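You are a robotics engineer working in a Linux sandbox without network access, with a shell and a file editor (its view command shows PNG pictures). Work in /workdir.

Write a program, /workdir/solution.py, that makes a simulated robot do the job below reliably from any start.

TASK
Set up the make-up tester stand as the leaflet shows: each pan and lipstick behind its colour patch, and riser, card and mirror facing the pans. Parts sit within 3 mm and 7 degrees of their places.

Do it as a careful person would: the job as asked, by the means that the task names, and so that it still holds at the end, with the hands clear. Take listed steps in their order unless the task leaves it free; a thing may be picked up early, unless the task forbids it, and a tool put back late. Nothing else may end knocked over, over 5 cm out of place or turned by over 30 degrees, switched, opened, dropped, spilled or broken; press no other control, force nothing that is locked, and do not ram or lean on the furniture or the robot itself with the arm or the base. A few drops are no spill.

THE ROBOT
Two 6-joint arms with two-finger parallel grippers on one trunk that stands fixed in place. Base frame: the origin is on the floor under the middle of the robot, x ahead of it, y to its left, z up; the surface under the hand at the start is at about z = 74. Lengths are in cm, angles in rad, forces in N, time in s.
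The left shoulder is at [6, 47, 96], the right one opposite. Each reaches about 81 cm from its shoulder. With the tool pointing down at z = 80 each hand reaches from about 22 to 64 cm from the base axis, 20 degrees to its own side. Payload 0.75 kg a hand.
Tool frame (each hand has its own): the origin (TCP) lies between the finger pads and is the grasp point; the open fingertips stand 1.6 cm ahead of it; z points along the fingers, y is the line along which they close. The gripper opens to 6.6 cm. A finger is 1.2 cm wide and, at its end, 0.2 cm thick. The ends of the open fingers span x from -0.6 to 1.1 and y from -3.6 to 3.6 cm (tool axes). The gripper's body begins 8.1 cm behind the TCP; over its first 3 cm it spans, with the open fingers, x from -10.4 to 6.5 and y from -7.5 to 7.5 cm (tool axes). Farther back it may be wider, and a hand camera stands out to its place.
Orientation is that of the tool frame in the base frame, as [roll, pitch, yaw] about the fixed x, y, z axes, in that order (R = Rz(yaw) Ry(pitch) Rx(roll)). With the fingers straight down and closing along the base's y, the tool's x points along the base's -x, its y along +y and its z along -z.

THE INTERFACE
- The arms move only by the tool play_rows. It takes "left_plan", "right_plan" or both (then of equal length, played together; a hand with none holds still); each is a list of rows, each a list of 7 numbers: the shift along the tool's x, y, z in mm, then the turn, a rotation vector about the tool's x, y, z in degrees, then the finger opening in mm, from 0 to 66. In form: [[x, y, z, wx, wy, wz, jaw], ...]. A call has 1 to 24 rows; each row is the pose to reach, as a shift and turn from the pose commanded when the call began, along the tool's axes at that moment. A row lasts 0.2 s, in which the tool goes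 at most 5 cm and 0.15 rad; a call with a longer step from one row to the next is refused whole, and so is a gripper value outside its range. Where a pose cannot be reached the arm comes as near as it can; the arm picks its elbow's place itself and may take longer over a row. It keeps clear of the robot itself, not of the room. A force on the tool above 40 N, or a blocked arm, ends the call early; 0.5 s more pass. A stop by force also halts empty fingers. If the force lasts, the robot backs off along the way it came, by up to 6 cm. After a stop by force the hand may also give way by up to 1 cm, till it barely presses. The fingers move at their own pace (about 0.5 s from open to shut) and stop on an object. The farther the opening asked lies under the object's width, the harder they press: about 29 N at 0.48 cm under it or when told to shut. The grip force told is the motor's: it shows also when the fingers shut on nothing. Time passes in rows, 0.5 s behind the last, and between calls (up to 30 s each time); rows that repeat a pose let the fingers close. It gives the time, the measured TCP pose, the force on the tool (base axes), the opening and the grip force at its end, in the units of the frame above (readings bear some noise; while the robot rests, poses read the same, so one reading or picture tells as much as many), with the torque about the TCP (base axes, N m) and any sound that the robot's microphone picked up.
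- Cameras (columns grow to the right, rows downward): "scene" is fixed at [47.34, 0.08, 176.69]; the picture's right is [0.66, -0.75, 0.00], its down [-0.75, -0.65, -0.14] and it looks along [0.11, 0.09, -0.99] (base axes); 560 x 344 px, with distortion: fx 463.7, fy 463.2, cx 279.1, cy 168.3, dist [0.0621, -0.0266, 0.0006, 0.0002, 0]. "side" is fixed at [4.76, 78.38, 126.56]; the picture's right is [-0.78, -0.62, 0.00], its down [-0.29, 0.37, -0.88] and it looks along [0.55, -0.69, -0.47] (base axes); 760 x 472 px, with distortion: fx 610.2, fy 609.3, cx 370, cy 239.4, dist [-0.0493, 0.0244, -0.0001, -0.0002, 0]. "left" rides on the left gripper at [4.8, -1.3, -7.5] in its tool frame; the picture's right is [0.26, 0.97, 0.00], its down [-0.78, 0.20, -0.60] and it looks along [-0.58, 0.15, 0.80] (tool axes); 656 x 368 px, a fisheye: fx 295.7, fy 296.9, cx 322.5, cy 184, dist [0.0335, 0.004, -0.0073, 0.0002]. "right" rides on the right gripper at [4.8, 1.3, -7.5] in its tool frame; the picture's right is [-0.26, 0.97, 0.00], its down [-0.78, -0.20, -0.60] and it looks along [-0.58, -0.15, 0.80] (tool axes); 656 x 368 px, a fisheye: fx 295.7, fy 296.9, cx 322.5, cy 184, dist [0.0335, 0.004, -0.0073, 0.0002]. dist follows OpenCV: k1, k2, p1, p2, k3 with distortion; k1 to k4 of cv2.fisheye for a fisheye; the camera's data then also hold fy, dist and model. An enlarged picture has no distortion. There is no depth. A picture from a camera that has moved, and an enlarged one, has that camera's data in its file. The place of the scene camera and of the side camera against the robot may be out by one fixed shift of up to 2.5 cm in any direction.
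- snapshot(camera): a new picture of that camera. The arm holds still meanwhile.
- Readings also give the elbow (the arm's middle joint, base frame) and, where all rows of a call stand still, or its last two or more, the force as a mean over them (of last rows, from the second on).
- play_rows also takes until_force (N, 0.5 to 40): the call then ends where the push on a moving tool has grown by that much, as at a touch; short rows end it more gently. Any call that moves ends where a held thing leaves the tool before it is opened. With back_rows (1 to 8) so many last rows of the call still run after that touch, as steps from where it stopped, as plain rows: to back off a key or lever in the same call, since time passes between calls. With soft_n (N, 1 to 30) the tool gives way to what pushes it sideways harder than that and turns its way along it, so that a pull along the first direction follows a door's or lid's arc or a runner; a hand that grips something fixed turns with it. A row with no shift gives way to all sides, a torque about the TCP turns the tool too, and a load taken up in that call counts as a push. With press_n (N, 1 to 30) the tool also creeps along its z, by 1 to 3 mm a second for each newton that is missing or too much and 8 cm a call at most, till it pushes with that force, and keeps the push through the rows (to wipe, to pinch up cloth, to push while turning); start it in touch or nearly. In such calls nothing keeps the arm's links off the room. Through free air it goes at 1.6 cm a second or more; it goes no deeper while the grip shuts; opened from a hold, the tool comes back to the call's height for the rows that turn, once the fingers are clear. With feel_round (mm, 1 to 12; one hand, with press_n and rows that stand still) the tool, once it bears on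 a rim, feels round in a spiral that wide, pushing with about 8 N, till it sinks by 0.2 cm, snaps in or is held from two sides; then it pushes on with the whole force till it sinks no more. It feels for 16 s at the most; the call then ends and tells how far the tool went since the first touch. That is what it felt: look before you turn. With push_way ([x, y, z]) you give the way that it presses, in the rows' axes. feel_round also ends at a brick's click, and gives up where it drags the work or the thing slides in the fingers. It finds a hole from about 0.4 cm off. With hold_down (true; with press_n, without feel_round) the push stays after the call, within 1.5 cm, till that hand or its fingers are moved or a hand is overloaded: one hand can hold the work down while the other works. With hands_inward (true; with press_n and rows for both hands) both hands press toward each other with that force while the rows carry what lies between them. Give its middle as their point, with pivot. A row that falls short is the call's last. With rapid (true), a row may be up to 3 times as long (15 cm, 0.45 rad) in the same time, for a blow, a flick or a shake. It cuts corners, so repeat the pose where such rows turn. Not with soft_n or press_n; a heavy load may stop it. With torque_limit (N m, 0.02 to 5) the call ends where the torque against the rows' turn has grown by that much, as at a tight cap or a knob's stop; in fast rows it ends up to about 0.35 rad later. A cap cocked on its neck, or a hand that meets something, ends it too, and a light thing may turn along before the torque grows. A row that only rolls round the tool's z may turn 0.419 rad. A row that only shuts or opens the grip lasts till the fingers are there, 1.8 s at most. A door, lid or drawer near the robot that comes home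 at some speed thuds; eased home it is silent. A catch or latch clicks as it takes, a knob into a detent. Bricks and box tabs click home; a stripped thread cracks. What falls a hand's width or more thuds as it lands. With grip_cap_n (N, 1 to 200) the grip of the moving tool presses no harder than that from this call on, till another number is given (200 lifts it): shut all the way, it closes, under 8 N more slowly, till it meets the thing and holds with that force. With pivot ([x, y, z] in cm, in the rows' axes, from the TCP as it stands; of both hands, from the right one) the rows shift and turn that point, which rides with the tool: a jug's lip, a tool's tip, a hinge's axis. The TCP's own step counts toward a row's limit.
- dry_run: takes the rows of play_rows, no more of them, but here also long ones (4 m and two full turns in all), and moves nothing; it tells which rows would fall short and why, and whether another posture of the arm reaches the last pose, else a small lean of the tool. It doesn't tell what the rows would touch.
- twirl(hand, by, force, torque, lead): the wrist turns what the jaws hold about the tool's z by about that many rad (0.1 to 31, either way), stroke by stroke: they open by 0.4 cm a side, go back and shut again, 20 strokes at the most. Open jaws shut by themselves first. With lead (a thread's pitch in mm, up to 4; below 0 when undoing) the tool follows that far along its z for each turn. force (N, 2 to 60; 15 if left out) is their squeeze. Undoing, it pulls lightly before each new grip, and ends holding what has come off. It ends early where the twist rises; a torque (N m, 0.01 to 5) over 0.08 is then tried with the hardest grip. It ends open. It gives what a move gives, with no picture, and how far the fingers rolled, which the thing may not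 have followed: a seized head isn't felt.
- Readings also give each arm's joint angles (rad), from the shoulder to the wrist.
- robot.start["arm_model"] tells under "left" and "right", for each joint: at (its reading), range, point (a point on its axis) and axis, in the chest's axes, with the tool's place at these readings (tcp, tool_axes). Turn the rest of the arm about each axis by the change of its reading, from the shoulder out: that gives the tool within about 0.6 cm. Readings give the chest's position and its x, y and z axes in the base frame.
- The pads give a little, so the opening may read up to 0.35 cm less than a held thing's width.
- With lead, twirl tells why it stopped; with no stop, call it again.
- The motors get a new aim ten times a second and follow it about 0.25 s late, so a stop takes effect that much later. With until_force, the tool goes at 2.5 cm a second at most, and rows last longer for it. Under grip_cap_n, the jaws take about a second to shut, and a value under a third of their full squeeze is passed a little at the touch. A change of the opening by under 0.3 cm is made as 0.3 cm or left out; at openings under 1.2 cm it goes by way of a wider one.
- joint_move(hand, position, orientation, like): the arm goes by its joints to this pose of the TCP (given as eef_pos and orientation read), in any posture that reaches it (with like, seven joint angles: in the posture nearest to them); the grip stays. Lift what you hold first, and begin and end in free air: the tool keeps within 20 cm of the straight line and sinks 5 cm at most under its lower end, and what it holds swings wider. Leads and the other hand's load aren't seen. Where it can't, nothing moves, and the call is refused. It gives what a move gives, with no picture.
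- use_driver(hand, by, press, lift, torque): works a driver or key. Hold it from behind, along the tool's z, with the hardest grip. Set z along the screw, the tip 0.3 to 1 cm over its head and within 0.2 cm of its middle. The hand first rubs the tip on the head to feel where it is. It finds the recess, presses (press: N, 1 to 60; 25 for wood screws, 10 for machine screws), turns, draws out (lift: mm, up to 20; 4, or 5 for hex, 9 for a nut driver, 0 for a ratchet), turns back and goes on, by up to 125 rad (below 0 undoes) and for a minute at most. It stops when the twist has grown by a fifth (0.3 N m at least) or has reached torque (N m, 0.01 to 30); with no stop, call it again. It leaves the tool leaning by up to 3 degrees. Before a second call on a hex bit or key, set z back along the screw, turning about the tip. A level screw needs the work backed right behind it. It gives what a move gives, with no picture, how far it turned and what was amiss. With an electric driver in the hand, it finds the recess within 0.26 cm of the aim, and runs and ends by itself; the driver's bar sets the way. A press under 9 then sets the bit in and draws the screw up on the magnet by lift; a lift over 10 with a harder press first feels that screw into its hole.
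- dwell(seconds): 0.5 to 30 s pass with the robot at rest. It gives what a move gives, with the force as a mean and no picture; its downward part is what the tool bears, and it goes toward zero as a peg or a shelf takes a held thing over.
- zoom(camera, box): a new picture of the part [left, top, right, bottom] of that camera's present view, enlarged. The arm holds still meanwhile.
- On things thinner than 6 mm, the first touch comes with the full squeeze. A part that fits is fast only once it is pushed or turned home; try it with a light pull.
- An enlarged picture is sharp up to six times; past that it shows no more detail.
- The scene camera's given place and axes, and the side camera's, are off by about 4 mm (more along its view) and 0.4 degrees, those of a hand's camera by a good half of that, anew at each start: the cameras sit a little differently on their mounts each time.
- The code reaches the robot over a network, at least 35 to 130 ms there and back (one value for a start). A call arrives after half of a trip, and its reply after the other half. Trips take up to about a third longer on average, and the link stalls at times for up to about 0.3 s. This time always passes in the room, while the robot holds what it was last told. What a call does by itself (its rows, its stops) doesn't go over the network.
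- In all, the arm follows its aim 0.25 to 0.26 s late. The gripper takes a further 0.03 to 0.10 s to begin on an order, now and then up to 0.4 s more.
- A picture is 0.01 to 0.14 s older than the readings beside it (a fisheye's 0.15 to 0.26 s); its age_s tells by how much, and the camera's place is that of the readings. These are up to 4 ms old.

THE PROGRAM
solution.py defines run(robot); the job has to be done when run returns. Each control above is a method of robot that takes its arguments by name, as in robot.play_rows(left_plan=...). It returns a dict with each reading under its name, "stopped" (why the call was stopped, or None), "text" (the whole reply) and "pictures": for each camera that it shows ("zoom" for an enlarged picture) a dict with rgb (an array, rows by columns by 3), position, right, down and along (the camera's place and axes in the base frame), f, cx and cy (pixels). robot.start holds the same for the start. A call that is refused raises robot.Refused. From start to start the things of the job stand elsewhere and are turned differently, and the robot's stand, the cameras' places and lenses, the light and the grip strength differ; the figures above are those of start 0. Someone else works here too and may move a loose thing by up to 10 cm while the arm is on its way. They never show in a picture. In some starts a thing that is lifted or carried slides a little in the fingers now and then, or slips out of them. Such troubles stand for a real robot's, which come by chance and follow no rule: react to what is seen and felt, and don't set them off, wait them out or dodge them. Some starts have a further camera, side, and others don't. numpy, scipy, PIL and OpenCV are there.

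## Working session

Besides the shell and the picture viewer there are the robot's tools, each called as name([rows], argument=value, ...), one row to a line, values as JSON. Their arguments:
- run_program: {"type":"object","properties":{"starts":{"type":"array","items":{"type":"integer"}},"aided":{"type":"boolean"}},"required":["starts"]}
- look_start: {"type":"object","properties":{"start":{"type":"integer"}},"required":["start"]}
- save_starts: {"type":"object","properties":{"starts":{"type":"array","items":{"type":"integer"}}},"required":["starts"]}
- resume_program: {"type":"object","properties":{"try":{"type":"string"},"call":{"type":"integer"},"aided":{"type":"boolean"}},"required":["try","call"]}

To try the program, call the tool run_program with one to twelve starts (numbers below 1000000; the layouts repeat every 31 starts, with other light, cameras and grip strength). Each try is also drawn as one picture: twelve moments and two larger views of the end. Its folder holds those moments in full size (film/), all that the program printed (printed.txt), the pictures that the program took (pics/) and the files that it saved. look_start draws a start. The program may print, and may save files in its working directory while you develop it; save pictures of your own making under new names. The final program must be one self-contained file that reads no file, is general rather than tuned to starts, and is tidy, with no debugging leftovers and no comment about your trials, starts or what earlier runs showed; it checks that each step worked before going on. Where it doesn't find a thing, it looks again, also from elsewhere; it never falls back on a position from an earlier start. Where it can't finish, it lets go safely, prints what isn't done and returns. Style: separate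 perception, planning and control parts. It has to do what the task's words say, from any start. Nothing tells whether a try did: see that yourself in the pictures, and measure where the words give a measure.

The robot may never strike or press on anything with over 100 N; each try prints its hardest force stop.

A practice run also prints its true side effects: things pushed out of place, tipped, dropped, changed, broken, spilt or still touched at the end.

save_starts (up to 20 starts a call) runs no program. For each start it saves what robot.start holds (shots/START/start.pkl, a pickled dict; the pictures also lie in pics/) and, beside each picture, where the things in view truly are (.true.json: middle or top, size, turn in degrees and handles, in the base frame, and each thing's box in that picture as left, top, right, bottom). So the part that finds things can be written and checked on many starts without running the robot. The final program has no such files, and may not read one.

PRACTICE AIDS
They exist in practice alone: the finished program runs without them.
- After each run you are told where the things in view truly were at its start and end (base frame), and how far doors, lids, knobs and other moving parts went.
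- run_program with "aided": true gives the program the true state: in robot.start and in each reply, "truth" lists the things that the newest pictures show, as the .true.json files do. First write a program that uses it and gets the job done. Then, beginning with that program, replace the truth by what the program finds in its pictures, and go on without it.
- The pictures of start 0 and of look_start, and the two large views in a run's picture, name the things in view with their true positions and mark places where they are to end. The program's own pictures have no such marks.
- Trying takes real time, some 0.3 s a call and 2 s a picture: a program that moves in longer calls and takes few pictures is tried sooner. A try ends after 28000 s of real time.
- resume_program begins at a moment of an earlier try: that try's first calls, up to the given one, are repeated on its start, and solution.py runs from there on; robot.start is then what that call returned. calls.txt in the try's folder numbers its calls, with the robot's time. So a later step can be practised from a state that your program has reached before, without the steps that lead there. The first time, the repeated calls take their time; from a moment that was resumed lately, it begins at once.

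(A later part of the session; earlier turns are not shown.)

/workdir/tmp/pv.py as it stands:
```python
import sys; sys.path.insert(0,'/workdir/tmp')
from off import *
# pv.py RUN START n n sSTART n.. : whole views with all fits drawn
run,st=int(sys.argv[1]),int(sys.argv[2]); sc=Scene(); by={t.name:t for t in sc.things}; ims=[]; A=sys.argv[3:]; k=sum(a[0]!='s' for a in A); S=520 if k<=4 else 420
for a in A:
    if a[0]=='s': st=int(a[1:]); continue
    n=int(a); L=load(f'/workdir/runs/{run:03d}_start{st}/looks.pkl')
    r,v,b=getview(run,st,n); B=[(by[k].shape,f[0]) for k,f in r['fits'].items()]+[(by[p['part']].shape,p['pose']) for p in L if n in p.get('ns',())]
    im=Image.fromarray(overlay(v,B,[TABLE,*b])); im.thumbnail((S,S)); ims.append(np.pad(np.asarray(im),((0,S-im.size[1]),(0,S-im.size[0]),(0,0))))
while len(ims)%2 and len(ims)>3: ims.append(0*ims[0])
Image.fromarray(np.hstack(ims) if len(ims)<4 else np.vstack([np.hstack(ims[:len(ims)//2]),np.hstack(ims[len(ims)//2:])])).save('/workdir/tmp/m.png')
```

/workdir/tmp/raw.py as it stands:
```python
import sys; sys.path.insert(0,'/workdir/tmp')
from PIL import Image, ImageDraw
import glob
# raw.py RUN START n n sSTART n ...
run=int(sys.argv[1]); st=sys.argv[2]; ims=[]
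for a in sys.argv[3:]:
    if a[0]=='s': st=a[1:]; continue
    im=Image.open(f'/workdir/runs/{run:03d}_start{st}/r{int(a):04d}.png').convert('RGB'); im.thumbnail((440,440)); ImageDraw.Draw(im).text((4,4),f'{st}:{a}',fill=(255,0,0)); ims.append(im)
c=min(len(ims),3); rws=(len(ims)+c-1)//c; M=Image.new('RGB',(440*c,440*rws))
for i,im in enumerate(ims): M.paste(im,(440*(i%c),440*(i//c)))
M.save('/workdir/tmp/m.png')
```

```bash
cd /workdir && sed -n '/== rose/,$p' runs/026_start79/log.txt | grep -v "^   sunk\|^   miss" | cut -c1-150 | sed -n '1,50p'
```

```text
== rose lipstick call 108
rose lipstick cost 100.0 None None
  look 113 l 0.23cm 0.2d base:0.6/0.9/78 mirror:0.3/0.4/59 0.3s
  look 115 l 0.05cm 0.1d mirror:0.2/0.3/50 0.3s
  look 121 l 0.13cm 0.3d base:0.9/1.0/170 0.1s
  part [121] 0.82/0.95/147 [0.16 0.07 0.  ] [ 0.9 -1.5  0. ]
rose lipstick cost 6.37 [('right', 30, 0.0, 1.47), ('right', 30, 0.0, 1.47)] (2, 0)
  look 130 r 0.34cm 0.5d base:0.7/0.9/174 slim brush:0.2/0.5/130 0.3s
  look 132 r 0.02cm 0.1d base:0.7/0.9/167 slim brush:0.3/0.5/146 0.3s
  look 134 r 0.04cm 0.1d base:0.9/1.0/42 slim brush:0.2/0.2/59 0.2s
  look 139 r 0.17cm 0.3d base:0.9/0.8/106 orangeL:0.3/0.5/194 0.4s
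  part [139] 0.57/0.53/154 [-0.   -0.07  0.02] [-0.7 -0.5  0. ]
rose lipstick cost 0.56 [('left', 30, 0.0, 1.86), ('left', 30, 0.0, 1.86)] (2, 0)
  look 148 l 0.16cm 0.2d base:0.9/1.0/51 0.3s
  look 150 l 0.03cm 0.3d mirror:0.0/0.2/127 0.2s
  look 156 l 0.04cm 0.2d base:0.4/1.0/114 riser:0.2/0.0/271 card:0.0/0.7/177 0.3s
  look 157 l 0.12cm 0.2d base:0.4/1.0/114 riser:0.2/0.0/271 card:0.0/0.7/160 0.3s
  look 158 r 0.00cm 0.0d base:0.4/0.9/255 riser:0.3/0.2/266 card:0.0/0.4/229 0.5s
  look 160 r 0.00cm 0.0d base:0.4/0.9/246 riser:0.3/0.2/266 card:0.0/0.4/228 0.5s
Trouble: the base was not found.
rose lipstick cost 0.01 [('left', 30, 0.0, 1.86), ('left', 30, 0.0, 1.86)] (2, 0)
  look 169 l 0.14cm 0.0d base:0.4/1.0/110 orangeP:0.3/0.7/68 riser:0.2/0.0/271 card:0.0/0.7/146 0.3s
  look 170 l 0.13cm 0.1d base:0.4/1.0/110 orangeP:0.3/0.6/65 riser:0.2/0.0/271 card:0.0/0.7/147 0.3s
  look 171 r 0.00cm 0.0d base:0.5/1.0/233 riser:0.2/0.3/200 card:0.1/0.6/181 0.5s
  look 173 r 0.00cm 0.0d base:0.5/0.9/234 riser:0.2/0.3/199 card:0.1/0.6/181 0.5s
Trouble: the base was not found.
rose lipstick cost 0.01 [('left', 30, 0.0, 1.86), ('left', 30, 0.0, 1.86)] (2, 0)
  look 182 l 0.08cm 0.1d base:0.4/1.0/108 riser:0.2/0.0/271 card:0.0/0.7/146 0.5s
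  look 183 l 0.17cm 0.2d base:0.4/1.0/105 riser:0.2/0.0/271 card:0.0/0.7/153 0.5s
  look 184 r 0.00cm 0.0d base:0.5/0.9/231 riser:0.2/0.3/191 card:0.1/0.6/180 0.6s
  look 186 r 0.00cm 0.0d base:0.5/1.0/234 riser:0.2/0.3/178 card:0.1/0.6/178 0.5s
Trouble: the base was not found.
rose lipstick cost 0.01 [('left', 30, 0.0, 1.86), ('left', 30, 0.0, 1.86)] (2, 0)
  look 195 l 0.18cm 0.3d base:0.3/1.0/99 riser:0.2/0.0/271 card:0.0/0.7/150 0.3s
  look 196 l 0.09cm 0.2d base:0.4/1.0/98 riser:0.2/0.0/271 card:0.0/0.7/146 0.3s
  look 197 r 0.00cm 0.0d base:0.5/1.0/233 riser:0.2/0.2/181 card:0.1/0.6/170 0.5s
  look 199 r 0.00cm 0.0d base:0.5/0.9/238 riser:0.2/0.2/171 card:0.1/0.6/168 0.5s
Trouble: the base was not found.
rose lipstick cost 0.01 [('left', 30, 0.0, 1.86), ('left', 30, 0.0, 1.86)] (2, 0)
  look 208 l 0.05cm 0.1d base:0.4/1.0/107 riser:0.2/0.0/271 card:0.0/0.7/161 0.3s
  look 209 l 0.11cm 0.2d base:0.4/1.0/106 riser:0.2/0.0/271 card:0.0/0.7/165 0.3s
  look 210 r 0.00cm 0.0d base:0.5/0.9/228 riser:0.2/0.3/200 card:0.1/0.6/193 0.5s
  look 212 r 0.00cm 0.0d base:0.5/0.9/232 riser:0.2/0.3/184 card:0.1/0.6/194 0.5s
Trouble: the base was not found.
rose lipstick cost 0.01 [('left', 30, 0.0, 1.86), ('left', 30, 0.0, 1.86)] (2, 0)
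  look 221 l 0.05cm 0.1d base:0.4/1.0/106 riser:0.2/0.0/271 card:0.0/0.7/178 0.3s
  look 222 l 0.10cm 0.2d base:0.4/1.0/105 riser:0.2/0.0/272 card:0.0/0.7/179 0.3s
  look 223 r 0.00cm 0.0d base:0.5/0.9/226 riser:0.2/0.3/203 card:0.1/0.6/185 0.5s
  look 225 r 0.00cm 0.0d base:0.5/1.0/228 riser:0.2/0.3/182 card:0.1/0.6/187 0.6s
Trouble: the base was not found.
```

```bash
cd /workdir && python3 tmp/pv.py 26 79 148 150 156 158 s71 201 203
```

```text
(no output)
```

View /workdir/tmp/m.png

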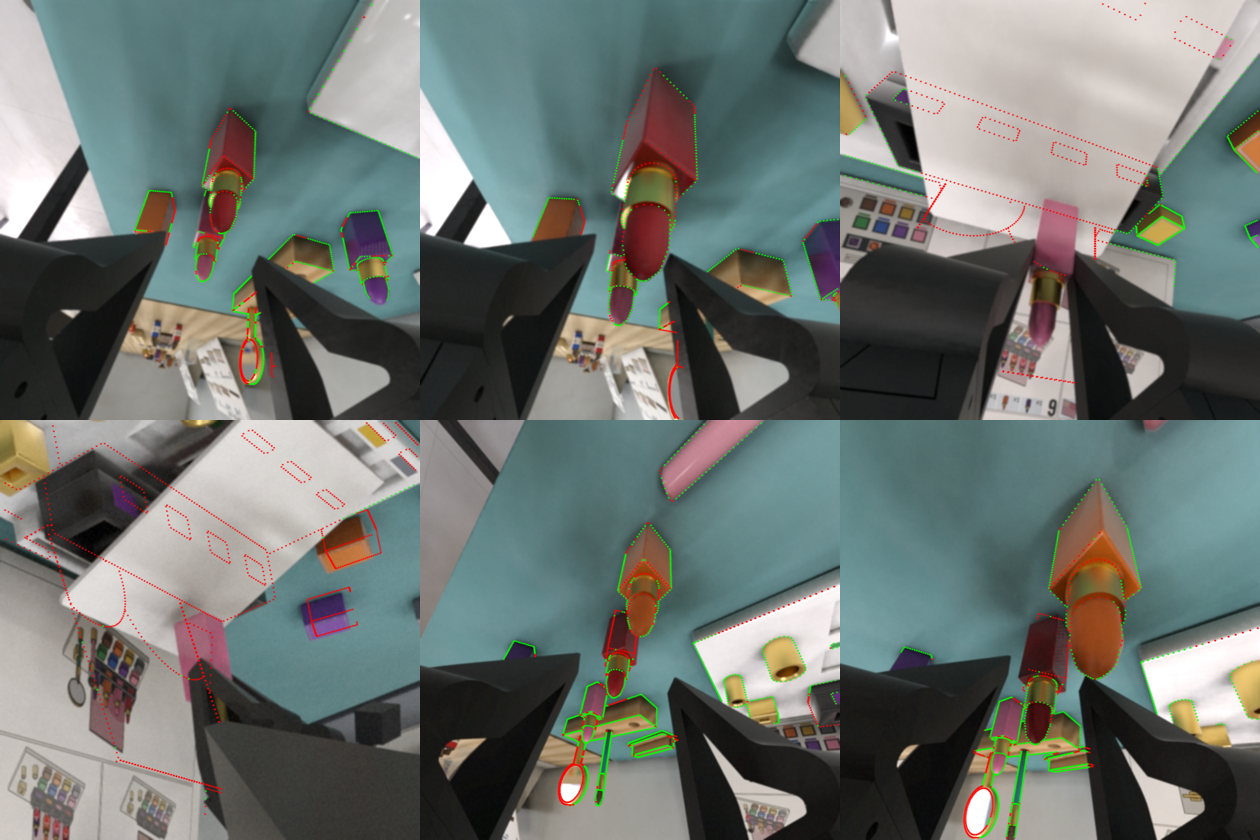

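```bash
cd /workdir && sed -n '/== card/,/== rose/p' runs/026_start79/log.txt | cut -c1-150 | tail -32; python3 tmp/raw.py 26 79 $(grep -o "look [0-9]* " runs/026_start79/log.txt | awk '$2>=96 && $2<=130{print $2}' | tr '\n' ' ' | cut -d' ' -f1-9)
```

```text
  look 63 r 0.08cm 0.1d base:0.5/0.9/305 0.7s
  look 65 r 0.03cm 0.1d base:0.5/0.9/200 0.6s
  look 72 l 0.29cm 0.6d base:0.5/1.0/617 0.7s
  part [72] 0.64/0.99/487 [-0.13 -0.28 -0.13] [-0.8  0.7 -2.3]
  look 75 l 0.17cm 0.2d base:0.8/0.6/158 0.5s
  part [75] 0.49/0.95/129 [0.19 0.28 0.11] [ 4.9 -0.1  2.3]
  look 77 l 0.05cm 0.0d base:0.8/0.7/180 0.6s
  part [77] 0.49/0.95/28 [ 0.    0.42 -2.12] [-0.6 -0.  -0.4]
  look 79 l 0.03cm 0.1d base:0.8/0.8/193 0.6s
  part [79] 0.88/0.53/43 [0.03 0.09 0.03] [-0.1  0.1  0.4]
  look 81 l 0.03cm 0.0d base:0.9/0.8/144 0.6s
  part [81] 0.51/0.73/43 [-0.03 -0.11 -0.02] [ 0.5 -0.   0. ]
  look 91 l 0.19cm 0.3d base:0.8/0.8/455 0.4s
  look 92 r 0.14cm 0.3d base:0.9/1.0/49 0.3s
  part [91, 92] 0.12/0.92/530 [-0.14 -0.08  0.3 ] [-0.2 -0.6 -0.3]
  look 96 l 0.06cm 0.1d base:0.8/0.8/449 0.5s
  look 97 r 0.14cm 0.2d base:0.8/1.0/70 0.3s
  part [96, 97] 0.11/0.89/411 [-0.11  0.05 -0.36] [ 1.2  0.4 -2.2]
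   miss [-0.14 -0.07  1.08] [-0.1  0.2 -0.1]
   sunk [ 0.   -0.    0.45] [0.05 0.   0.35]
   sunk [0.   0.   0.45] [ 0.01 -0.11  0.35]
   sunk [ 0.01 -0.07 -0.15] [ 0.02 -0.1   0.02]
  look 101 l 0.02cm 0.1d base:0.9/0.8/463 0.3s
  look 102 r 0.16cm 0.2d base:0.8/1.0/89 0.4s
  part [101, 102] 0.18/0.93/351 [-0.09 -0.04  0.36] [-0.2 -0.6  0.1]
   seen [ 0.05 -0.08  0.02] [ 0.  -0.2 -0.2]
  look 105 l 0.15cm 0.1d base:0.7/0.9/543 riser:0.3/0.0/68 card:0.1/0.6/41 0.5s
  look 106 r 0.09cm 0.1d base:0.1/0.9/89 goldP:0.7/0.2/31 riser:0.2/0.1/282 card:0.0/0.5/272 0.4s
  look 108 r 0.18cm 0.3d base:0.1/1.0/94 riser:0.2/0.1/260 card:0.1/0.5/276 0.5s
  part [105] 0.29/0.80/63 [-0.   -0.01 -0.  ] [-0.3  0.  10.1]
   left card [-0.   -0.01 -0.  ] [ 2.7 -0.2 10.1] 0.29 0.80 / 0.00 0.45
== rose lipstick call 108
```

View /workdir/tmp/m.png

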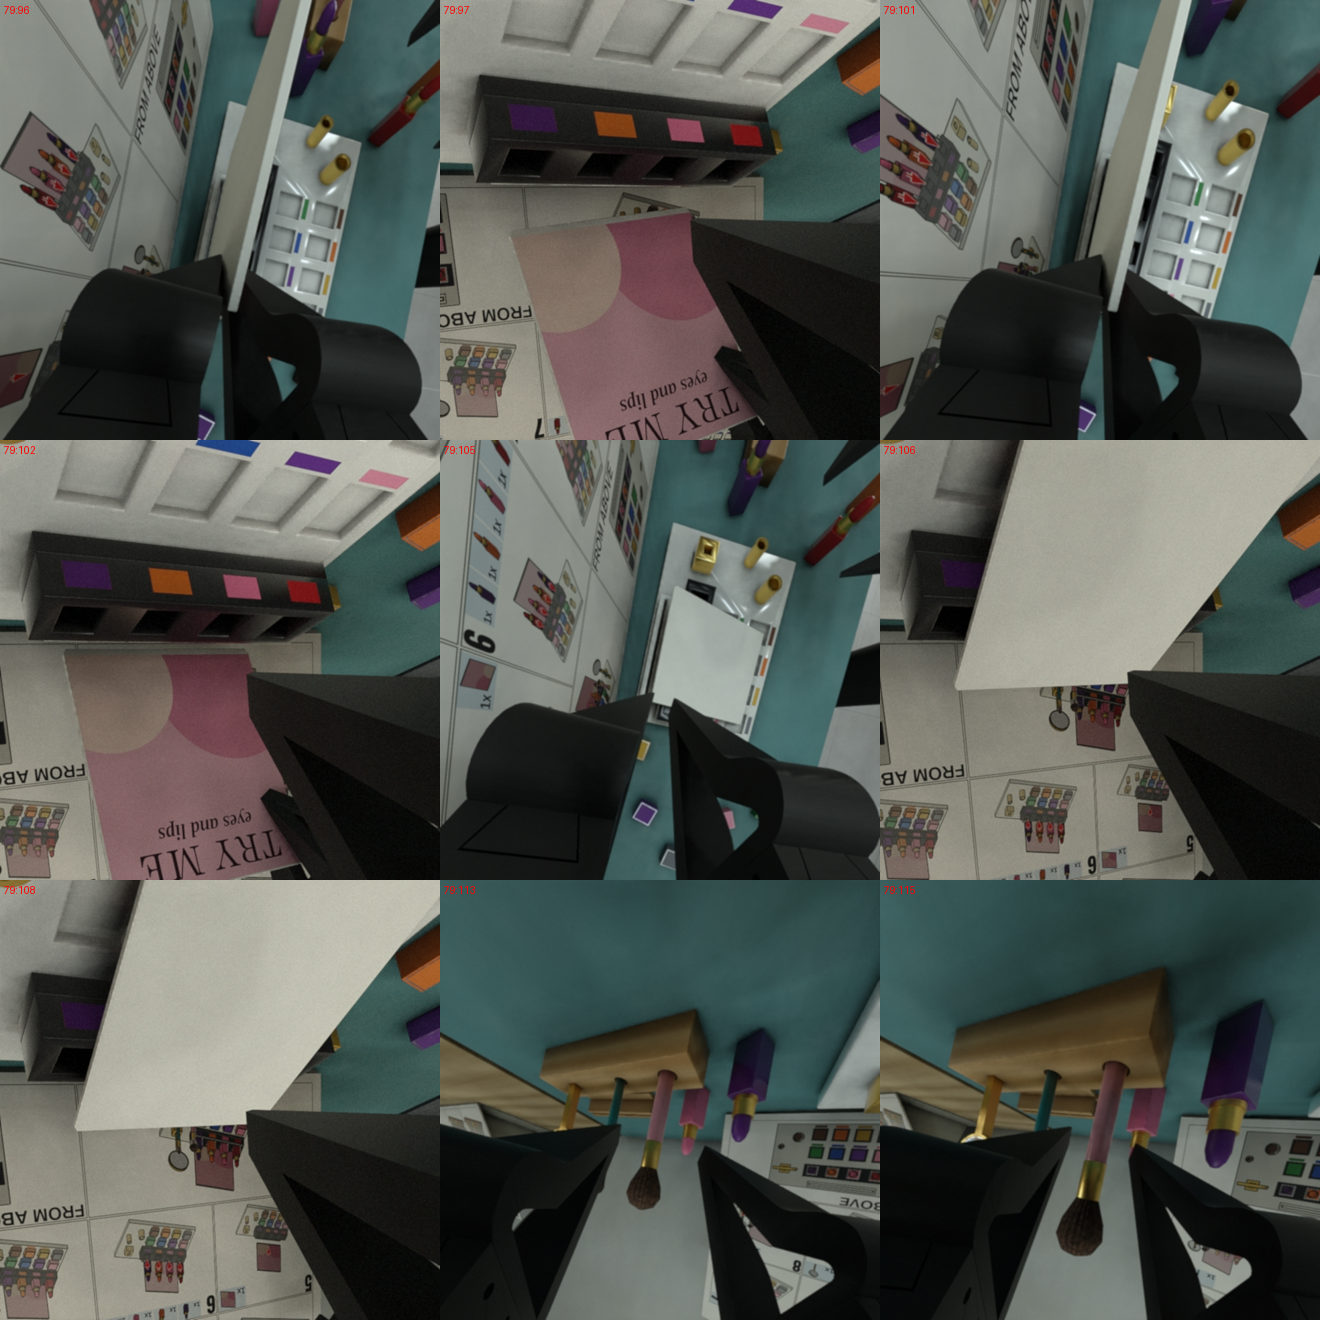

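```bash
cd /workdir && python3 - <<'E'
import re,glob,collections
st=collections.defaultdict(list)
for d in sorted(glob.glob('runs/02[02346]_start*/log.txt')):
    name=None
    for l in open(d):
        if l.startswith('=='): name=l[3:l.index(' call')]
        m=re.match(r'  part (\[.*?\]) ([\d.]+)/([\d.]+)/(\d+) \[(.*?)\]',l)
        if m:
            sh,fi,se=float(m[2]),float(m[3]),int(m[4]); good=se>=20 and sh>(min(.45,.68-.45*fi) if fi>.25 else .75)
            kind=name.split()[-1]; st[kind].append(good); mv=max(abs(float(x)) for x in m[5].split())
            if not good or mv>0.6: print(d[5:-8],name,l.strip()[:70],'' if good else 'BAD')
print({k:(len(v),sum(v)) for k,v in st.items()})
E
```

```text
020_start2 slim brush part [517, 518] 0.38/0.60/312 [-0.07  0.01  0.02] [-0.2  0.4 -0. ] BAD
020_start25 card part [272] 1.00/0.97/7 [-0.03 -0.01 -0.02] [-0.   0.2  0. ] BAD
020_start25 orange lipstick part [392, 393] 0.42/0.55/186 [-0.03 -0.02  0.1 ] [-0.  -0.2  0.2] BAD
020_start25 mirror part [443] 0.57/0.26/300 [ 0.19 -0.08  0.63] [-0.3  0.6  0. ] 
020_start25 mirror part [455] 0.62/0.26/261 [ 0.14 -0.68 -0.64] [-1.5 -0.3 -0.3] 
020_start25 big brush part [523, 524] 0.38/0.62/320 [-0.26 -0.05  0.05] [-0.   0.3 -0.1] BAD
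020_start25 slim brush part [549] 0.84/0.97/199 [ 0.02 -0.03  0.8 ] [ 0.2 -1.5 -0. ] 
020_start25 slim brush part [587, 588] 0.45/0.51/293 [-0.22 -0.01  0.1 ] [-0.1  2.   0. ] BAD
020_start3 card part [301] 0.54/0.91/39 [ 1.26  0.03 -0.59] [-0.3 -3.4 -1.3] 
020_start3 card part [306] 0.47/0.96/47 [ 0.   -0.87 -0.03] [-1.  -0.4 -2.6] 
020_start3 card part [315, 316] 0.22/0.98/451 [ 0.7   0.16 -0.5 ] [ 0.8 -6.  -0.5] BAD
020_start3 card part [320, 321] 0.48/0.93/412 [ 0.65  0.11 -0.36] [ 0.4 -9.6  0.2] 
020_start3 card part [354, 355] 0.73/0.95/284 [ 0.64  0.02 -0.16] [ 0.2 -3.1  0. ] 
020_start3 card part [365, 366] 0.64/0.83/293 [1.26 0.09 0.52] [ 0.1 -0.2 -0.8] 
020_start3 card part [368, 369] 0.36/0.92/439 [-0.99 -0.53 -0.13] [-2.2  0.6  0.6] 
020_start36 card part [282, 283] 0.55/0.91/435 [ 0.84 -0.14 -0.08] [-0.6 -2.5 -0.2] 
020_start36 rose lipstick part [390, 391] 0.39/0.57/214 [-0.03  0.01 -0.11] [ 0.2 -0.3  0.1] BAD
020_start36 rose lipstick part [395, 396] 0.35/0.46/201 [-0.02  0.01 -0.1 ] [ 0.1 -0.2 -0. ] BAD
020_start36 slim brush part [507, 508] 0.34/0.56/264 [ 0.03 -0.02  0.04] [-0.4 -0.4  0. ] BAD
020_start39 pink pan part [117, 118] 0.40/0.61/214 [ 0.02 -0.01 -0.01] [-1.8  1.9 -0.6] BAD
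020_start39 orange pan part [153, 154] 0.41/0.42/248 [ 0.28 -0.25 -0.19] [-0.4 -1.7 -0.3] BAD
020_start39 orange pan part [158, 159] 0.43/0.38/237 [ 0.14  0.01 -0.  ] [-0.1 -1.1 -0.2] BAD
020_start39 card part [304, 305] 0.49/0.73/498 [-0.05 -0.07 -0.73] [-0.  -1.6  0. ] 
020_start39 orange lipstick part [373, 374] 0.43/0.49/209 [-0.02  0.01  0.01] [ 0.2 -0.2 -0. ] BAD
020_start39 orange lipstick part [388, 389] 0.40/0.48/209 [-0.12 -0.02 -0.02] [-0.2  1.5 -0. ] BAD
020_start39 orange lipstick part [400, 401] 0.37/0.29/304 [ 0.    0.   -0.02] [-0.2  0.1 -0.5] BAD
020_start39 rose lipstick part [430, 431] 0.22/0.54/245 [-0.1  -0.    0.07] [0.  0.7 0.1] BAD
020_start39 rose lipstick part [435, 436] 0.31/0.50/231 [0.01 0.03 0.11] [ 0.2 -0.4  0.1] BAD
020_start39 rose lipstick part [442, 443] 0.32/0.40/271 [ 0.02 -0.01 -0.05] [ 0.5 -0.1  0.2] BAD
020_start41 mirror part [379] 0.74/0.82/267 [-0.18  0.24  0.68] [0.4 0.6 0.9] 
020_start41 slim brush part [441, 442] 0.40/0.57/277 [0.08 0.06 0.04] [0.1 0.7 0. ] BAD
020_start42 card part [353] 0.83/1.00/12 [ 0.02 -0.01 -0.06] [-0.1 -0.1 -0. ] BAD
020_start42 card part [367, 368] 0.59/0.95/445 [ 0.18 -0.09 -0.84] [-0.5 -0.1  0.3] 
020_start42 card part [385, 386] 0.57/0.96/433 [0.61 0.04 0.26] [ 0. -3.  0.] 
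020_start42 card part [403, 404] 0.61/0.96/435 [0.72 0.05 0.25] [ 0.2 -3.8  0. ] 
020_start42 card part [424, 425] 0.74/0.95/446 [ 0.66 -0.01 -0.12] [ 0.1 -2.1 -0.1] 
020_start42 card part [466, 467] 0.60/0.77/430 [-1.02  0.03 -0.15] [ 0.2  0.5 -1.2] 
020_start42 rose lipstick part [650, 651] 0.30/0.65/231 [-0.03 -0.01  0.11] [ 0.2  0.3 -0.3] BAD
020_start42 rose lipstick part [657, 658] 0.43/0.47/257 [ 0.02  0.02 -0.05] [-0.3  0.1 -0.2] BAD
020_start42 mirror part [698, 699] 0.35/0.45/343 [-0.01  0.01  0.11] [-0.2  1.1  0.2] BAD
020_start42 mirror part [713, 714] 0.35/0.72/292 [-0.02 -0.   -0.  ] [-0.  -0.   0.2] BAD
020_start42 slim brush part [758, 759] 0.39/0.53/251 [ 0.    0.04 -0.  ] [ 0.3  0.1 -0. ] BAD
020_start42 slim brush part [767, 768] 0.42/0.55/162 [0.07 0.05 0.02] [ 0.5 -0.2  0. ] BAD
020_start44 pink pan part [103, 104] 0.30/0.76/227 [ 0.01  0.01 -0.01] [ 0.4  0.2 -1.9] BAD
020_start44 orange pan part [145, 146] 0.39/0.51/210 [-0.02 -0.02  0.04] [-0.1 -0.1  0.2] BAD
020_start44 orange pan part [151, 152] 0.38/0.52/229 [ 0.01 -0.08  0.01] [-0.2 -0.3 -0.1] BAD
020_start44 gold pan part [172, 173] 0.39/0.58/209 [ 0.05  0.03 -0.02] [0.5 0.2 0.1] BAD
020_start44 card part [259, 260] 0.39/0.95/435 [ 1.89  0.05 -0.08] [ 0.3 -1.  -0.7] 
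020_start44 card part [273, 274] 0.50/0.78/422 [-0.14  0.13  0.63] [-0.   0.9  0.2] 
020_start44 card part [308, 309] 0.60/0.68/412 [-0.34  0.04  0.91] [-0.9  1.3  1.5] 
020_start44 card part [318, 319] 0.61/0.69/436 [-0.62 -0.42 -0.39] [-2.1  2.1 -0.7] 
020_start44 card part [345, 346] 0.23/0.76/400 [1.58 0.27 0.55] [ 1.7 -7.3 -2.2] BAD
020_start44 card part [350, 351] 0.38/0.79/419 [ 1.42  0.1  -0.12] [ 2.7 -3.6 -3.9] 
020_start44 card part [356, 357] 0.36/0.68/406 [0.34 0.21 0.3 ] [ 2.2 -4.4 -0.7] BAD
020_start44 card part [362, 363] 0.34/0.67/403 [-0.23  0.27  0.14] [ 2.8 -0.7 -0.6] BAD
020_start44 card part [401, 402] 0.44/0.83/451 [ 0.29  0.69 -0.09] [3.2 3.8 0.3] 
020_start44 red lipstick part [903, 904] 0.43/0.51/239 [-0.    0.02  0.01] [ 0.2 -0.3  0. ] BAD
020_start44 red lipstick part [913, 914] 0.45/0.51/244 [-0.   -0.01  0.  ] [-0.1 -0.1  0.1] BAD
020_start44 red lipstick part [918, 919] 0.42/0.50/240 [-0.    0.02  0.01] [ 0.3 -0.3  0. ] BAD
020_start44 red lipstick part [928, 929] 0.44/0.51/240 [-0.   -0.01  0.  ] [ 0. -0.  0.] BAD
020_start44 red lipstick part [933, 934] 0.45/0.50/239 [-0.    0.02  0.01] [ 0.3 -0.1  0.1] BAD
020_start44 red lipstick part [943, 944] 0.45/0.50/244 [ 0. -0. -0.] [-0.1  0.   0.1] BAD
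020_start44 red lipstick part [948, 949] 0.45/0.51/240 [0.   0.01 0.01] [ 0.2 -0.1 -0. ] BAD
020_start44 red lipstick part [1068, 1069] 0.42/0.42/271 [-0.07 -0.01 -0.1 ] [-0.1  1.   0.1] BAD
020_start44 red lipstick part [1073, 1074] 0.39/0.36/273 [-0.07  0.01 -0.09] [0.1 0.8 0.1] BAD
020_start44 red lipstick part [1083, 1084] 0.39/0.36/273 [-0.06  0.01 -0.09] [0.1 0.8 0.1] BAD
020_start44 red lipstick part [1088, 1089] 0.36/0.37/273 [-0.07  0.01 -0.09] [0.1 0.7 0.2] BAD
020_start44 red lipstick part [1098, 1099] 0.41/0.39/273 [-0.07  0.   -0.09] [0.1 0.7 0.2] BAD
020_start44 red lipstick part [1103, 1104] 0.36/0.37/273 [-0.07  0.01 -0.08] [0.2 0.6 0. ] BAD
020_start44 red lipstick part [1113, 1114] 0.42/0.39/273 [-0.05  0.01 -0.09] [0.2 0.7 0.2] BAD
020_start44 red lipstick part [1118, 1119] 0.37/0.36/273 [-0.07  0.02 -0.09] [0.2 0.8 0.1] BAD
020_start44 red lipstick part [1128, 1129] 0.40/0.43/272 [-0.06  0.01 -0.08] [0.2 0.7 0.2] BAD
020_start44 slim brush part [1344, 1345] 0.25/0.52/237 [ 0.51 -0.09 -0.45] [-0.1 -1.6  0. ] BAD
020_start44 slim brush part [1349, 1350] 0.30/0.49/216 [ 0.19 -0.07 -0.15] [-1.4 -1.2  1.8] BAD
020_start44 slim brush part [1354, 1355] 0.31/0.67/122 [0.1  0.03 0.08] [ 0.2 -1.6 -0. ] BAD
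020_start45 riser part [242, 243] 0.52/0.95/330 [-0.64  0.01 -0.25] [ 0.5  2.1 -0.1] 
020_start45 card part [331, 332] 0.61/0.97/433 [-0.73  0.09  0.35] [0.8 3.5 0.1] 
020_start45 slim brush part [547, 548] 0.24/0.48/204 [-0.44  0.02  0.47] [0.1 0.5 0. ] BAD
020_start45 slim brush part [552, 553] 0.23/0.47/218 [0.06 0.02 0.14] [-0.1 -0.8 -0. ] BAD
020_start45 slim brush part [560, 561] 0.33/0.56/128 [-0.19  0.01  0.  ] [-0.2  0.8 -0. ] BAD
020_start47 slim brush part [464, 465] 0.42/0.56/245 [ 0.07 -0.03  0.02] [-0.7 -1.   1.8] BAD
020_start47 slim brush part [469, 470] 0.38/0.56/253 [0.05 0.01 0.02] [-0.2 -0.2 -0. ] BAD
020_start47 slim brush part [475, 476] 0.37/0.49/261 [ 0.29 -0.01  0.04] [-0.3 -1.8 -0. ] BAD
022_start87 card part [318] 1.00/0.97/7 [-0.04 -0.01 -0.02] [-0.1  0.2  0.1] BAD
022_start87 orange lipstick part [754, 755] 0.41/0.47/314 [ 0.1  -0.04  0.02] [-0.3 -3.   0. ] BAD
022_start87 red lipstick part [809, 810] 0.37/0.44/316 [-0.02 -0.05 -0.09] [-0.6 -0.  -0.2] BAD
022_start87 red lipstick part [814, 815] 0.38/0.46/302 [-0.07 -0.02 -0.04] [-0.5 -0.8 -0. ] BAD
022_start87 slim brush part [923, 926] 0.65/0.68/252 [ 0.05  0.16 -0.95] [-5.7 -3.3 -1.1] 
022_start87 slim brush part [923, 926] 0.56/0.35/279 [ 0.02  0.1  -0.68] [-5.8 -3.6 -0.7] 
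022_start87 slim brush part [923, 926] 0.35/0.51/318 [-0.03 -0.04 -0.03] [-0.2 -0.  -0. ] BAD
022_start87 card part [1080, 1083] 0.35/0.49/320 [-0.02  0.02 -0.03] [-0.1 -0.  -0. ] BAD
023_start44 card part [81] 1.00/0.98/9 [0.01 0.01 0.04] [ 0.1 -0.  -0. ] BAD
023_start87 card part [132] 1.00/0.97/7 [-0.08 -0.03 -0.12] [-0.3  0.4  0.1] BAD
023_start87 card part [147, 148] 0.47/0.94/149 [ 0.67  0.   -0.84] [-0.1 -4.2  0.1] 
026_start71 card part [94, 95] 0.34/0.86/516 [ 0.39 -0.11  0.73] [-1.2 -1.   1.4] 
026_start71 card part [97, 98] 0.29/0.84/530 [-0.03  0.06  0.  ] [ 0.8 -0.3 -1.3] BAD
026_start71 card part [108, 109] 0.39/0.85/488 [ 0.81 -0.09  0.44] [-0.3 -4.4 -0.2] 
026_start71 card part [119, 120] 0.25/0.84/474 [ 0.89 -0.    0.58] [-1.1 -4.5  2.1] BAD
026_start71 card part [124, 125] 0.30/0.84/470 [ 1.18 -0.24  0.5 ] [-1.  -5.9  0.2] BAD
026_start71 card part [130, 131] 0.25/0.86/485 [ 1.01 -0.05  0.58] [-0.2 -5.5 -0.1] BAD
026_start71 card part [135, 136] 0.41/0.83/484 [0.81 0.37 0.47] [ 1.7 -5.2  0.1] 
026_start71 big brush part [281, 284] 0.36/0.71/569 [0.   0.01 0.03] [ 0.3 -0.   0.2] BAD
026_start71 big brush part [281, 284] 0.29/0.34/288 [-0.03  0.   -0.01] [-0.   0.3  0.4] BAD
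026_start79 card part [77] 0.49/0.95/28 [ 0.    0.42 -2.12] [-0.6 -0.  -0.4] 
026_start79 card part [91, 92] 0.12/0.92/530 [-0.14 -0.08  0.3 ] [-0.2 -0.6 -0.3] BAD
026_start79 card part [96, 97] 0.11/0.89/411 [-0.11  0.05 -0.36] [ 1.2  0.4 -2.2] BAD
026_start79 card part [101, 102] 0.18/0.93/351 [-0.09 -0.04  0.36] [-0.2 -0.6  0.1] BAD
026_start79 card part [105] 0.29/0.80/63 [-0.   -0.01 -0.  ] [-0.3  0.  10.1] BAD
026_start79 big brush part [303] 0.41/0.55/172 [ 0.08 -0.05 -0.24] [-0.1 -2.4  0.2] BAD
026_start79 big brush part [303] 0.14/0.63/266 [ 0.02 -0.   -0.08] [ 0.2 13.7  1.3] BAD
{'pan': (338, 331), 'riser': (100, 100), 'card': (279, 261), 'lipstick': (275, 245), 'mirror': (91, 89), 'brush': (151, 130)}
```

```bash
cd /workdir && ls src tmp | head -100 && wc -l src/* && df -h . | tail -1
```

```text
src:
p00_head.py
p10_geometry.py
p20_parts.py
p25_things.py
p30_vision.py
p35_survey.py
p38_look.py
p40_kinematics.py
p45_calibration.py
p50_planning.py
p60_control.py
p70_job.py

tmp:
D.pkl
__pycache__
arm0.py
b1.py
b2.py
bundle0.pkl
bundle1.pkl
c1.py
c2.py
cd.py
cs.py
ctl.py
d1.py
d2.py
dbg.py
dev.py
e1.pkl
e1.py
e2.py
e3.pkl
e3.py
e4.pkl
e4.py
e5.py
e6.py
e7.py
ed.py
ex.py
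f1.py
feet.pkl
fr.py
full.py
geo.py
ins.py
k1.py
kin.py
lay.py
lk.py
m.png
m1.png
mm.py
mont.py
off.py
ov.py
pl.py
pl2.py
pl_all.txt
po.py
pv.py
raw.py
rect.py
rect2.py
s1.py
s2.py
s3.py
s4.py
s5.py
s6.py
s7.py
scenes0.png
scenes1.png
scenes2.png
short.json
short.py
sl.py
sol.py
src_ctx5
src_ctx6
src_ctx8
st1.pkl
st1.py
st2.py
st3.py
t.py
t1.py
t10.py
t11.py
t12.py
t13.py
t2.py
t2b.py
t3.py
t4.py
t5.py
t6.py
    42 src/p00_head.py
   221 src/p10_geometry.py
   114 src/p20_parts.py
   255 src/p25_things.py
   303 src/p30_vision.py
   140 src/p35_survey.py
   140 src/p38_look.py
    69 src/p40_kinematics.py
    85 src/p45_calibration.py
   314 src/p50_planning.py
   144 src/p60_control.py
   395 src/p70_job.py
  2222 total
/dev/vda        252G   11G   71G  14% /
```

```bash
cd /workdir && cat src/p38_look.py
```

```text
def mount_from_fingers(picture, told_tool, opening):
    """The pose of a hand's camera in the axes of its fingers, from their outline in its picture."""
    view = View(picture)
    view.pose = inverse(told_tool) @ view.pose
    fit_shapes([view], [Fit(finger_shape(opening), np.eye(4))], camera_spread=spread(0.2, 0.2, 0.3, 0.2, 0.2, 0.2),
               searches=(16, 10, 6, 3, 3))
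    return view.pose


def riders_of(arm):
    """The arm's hand and load in the axes of its camera."""
    to_camera = inverse(arm.pose @ arm.mount)
    return [(shape, to_camera @ pose) for shape, pose in arm.bodies()]


def camera_play(arm):
    return moved_spread(arm.calibration.spread(), inverse(arm.mount))


def in_sight(view, thing):
    points = carry(inverse(view.pose) @ thing.pose, thing.shape.fillers)
    return (view.shows(view.lens(points)) & (points[:, 2] > 1)).any()


def anchor(view, arm, scene):
    """Finds the base in the arm's view and calibrates the arm on it; if the arm is calibrated, the base may have been moved."""
    base = scene.base
    fit = search(view, scene, base, riders_of(arm), camera_play(arm))
    if fit is None:
        return False
    if base.pose is None or arm.anchored and length(six_of(inverse(base.pose) @ fit.pose) * (1, 1, 1, 20, 20, 20)) > 3.5:
        scene.settle(base, fit.pose)
    elif arm.anchored:
        arm.calibration.distrust()
    elif abs(wrapped(yaw_of(fit.pose) - yaw_of(base.pose))) > 90:
        base.put(base.pose @ turned('z', 180))
    arm.anchored = True
    arm.calibration.learn_pose(base.pose @ inverse(fit.pose) @ view.pose @ inverse(arm.mount))
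    view.pose = arm.pose @ arm.mount
    return True


def bears_on_base(fits, scene):
    return scene.base in fits and fits[scene.base].seen > 150


def locked(fits, scene):
    """Whether the base, with all that sits in it, shows where the fits have it."""
    return scene.base in fits and pooled([fit for thing, fit in fits.items() if thing.root is scene.base]).share > 0.48


def align(view, arm, scene, others=(), searches=NEAR):
    """Brings the arm's calibration and all standing things in its view up to date; gives the fit of each."""
    fits = {}
    for thing in scene.standing():
        if any(in_sight(view, one) for one in (thing, *scene.load(thing))):
            fits[thing] = Fit(thing.shape, thing.expected, thing.spread, fits.get(thing.parent))
    steps, covariance = fit_shapes([view], list(fits.values()), [TABLE, *others], riders_of(arm), camera_play(arm), searches)
    found = view.pose
    if any(fit.good for fit in fits.values()) and (not bears_on_base(fits, scene) or locked(fits, scene)):
        arm.calibration.learn(steps, covariance, found @ inverse(arm.mount))
    view.pose = arm.pose @ arm.mount
    for thing, fit in fits.items():
        if thing is not scene.base and any(fits[one].good for one in (thing, *scene.load(thing)) if one in fits):
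            thing.put(thing.parent.pose @ inverse(fit.carrier.pose) @ fit.pose if thing.parent
                      else levelled(view.pose @ inverse(found) @ fit.pose, fit.pose), thing.parent)
            thing.doubt = min(thing.doubt, 0.3)
    return fits


def review(view, scene, fits, riders):
    """Gives up the loose things that the view does not bear out, and seeks anew those whose load it does not show."""
    for thing, fit in fits.items():
        if thing in scene.standing() and thing.parent is None and thing is not scene.base \
                and view.resolves(fit.pose[:3, 3], thing.shape.radius):
            load = [fits[one] for one in scene.load(thing) if one in fits]
            whole = pooled([fit, *load])
            if fit.in_view and (fit.convincing or whole.convincing):
                thing.credit += thing.credit < 3
            elif fit.in_view and max(fit.share, whole.share) < (0.45 if thing.credit else 0.7):
                thing.credit -= 1
            if thing.credit < 0 or fit.in_view and fit.gone and not whole.good:
                thing.lose()
            elif load and pooled(load).in_view and pooled(load).gone and (again := search(view, scene, thing, riders)):
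                scene.settle(thing, again.pose)


def check_fronts(view, scene, things, others):
    """Gathers evidence on which way the things face that look alike from both sides but for their print."""
    for thing in things:
        if thing.shape.marks and thing in scene.standing() and not thing.done:
            around = [*scene.bodies([thing]), *others]
            thing.front_evidence += (print_match(view, thing.shape, thing.pose, around)
                                     - print_match(view, thing.shape, thing.pose @ turned('z', 180), around))
            if thing.front_evidence < -0.2:
                thing.offset, thing.front_evidence = thing.offset @ turned('z', 180), -thing.front_evidence


def fit_part(views, part, play, others):
    """Finds a part that may be off by play, given in its own axes, in views whose poses are known.

    Where it does not show there, it is sought farther off.
    """
    fits, searches = [], (22, 12, 6, 3, 3) if part.shape.radius < 8 else (40, 22, 12, 6, 3, 3)
    for step in (np.zeros(6), *(sign * 3.5 * column for column in play.T for sign in (1, -1))):
        fits.append(Fit(part.shape, part.pose @ twist(step), play))
        fit_shapes(views, fits[-1:], [TABLE, *others], searches=searches)
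        if fits[-1].share > max(0.42, 0.85 - 0.5 * fits[-1].fill):
            break
    fit = max(fits, key=lambda one: merit(one) + 0.1 * (one is fits[0]))
    if fit.good:
        part.put(fit.pose, part.parent)
    return fit


def check_seat(views, scene, part, others):
    """Judges from these views whether a part that was let go at its place sits there; if not, it counts as not done."""
    if not (part.done and views):
        return
    part.doubt, others = 0.1, [*scene.bodies([part]), *others]
    seated = Fit(part.shape, part.expected, part.spread)
    fit_shapes(views, [seated], [TABLE, *others], searches=(6, 4, 3))
    part.put(seated.pose, part.parent)
    free = fit_part(views, part, spread(0.15, 0.15, 0.2, 3, 3, 3 * (part.period > 45)), others)
    miss = inverse(part.seated.pose) @ free.pose
    print('   left', part.name, miss[:3, 3].round(2), np.degrees(vector_of(miss)).round(1), f'{free.share:.2f} {free.fill:.2f} / {seated.share:.2f} {seated.fill:.2f}')  # dev
    astray = length(miss[:2, 3]) > 0.45 or miss[2, 3] > 0.35 or length(vector_of(miss)) > math.radians(9)
    if free.gone and seated.gone and seated.in_view:
        part.lose()
    elif astray and free.convincing and (free.share > seated.share + 0.15 or seated.share > 0.75):
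        part.seated = None
    elif astray:
        part.put(seated.pose, part.parent)


def play_in_fingers(part):
    """How far a held part may have slid since it was last seen, in its own axes."""
    return moved_spread(spread(0.2, 0.04, 0.2, 0.7, 3, 0.7), inverse(part.offset) @ shifted(*FINGERTIP))
```

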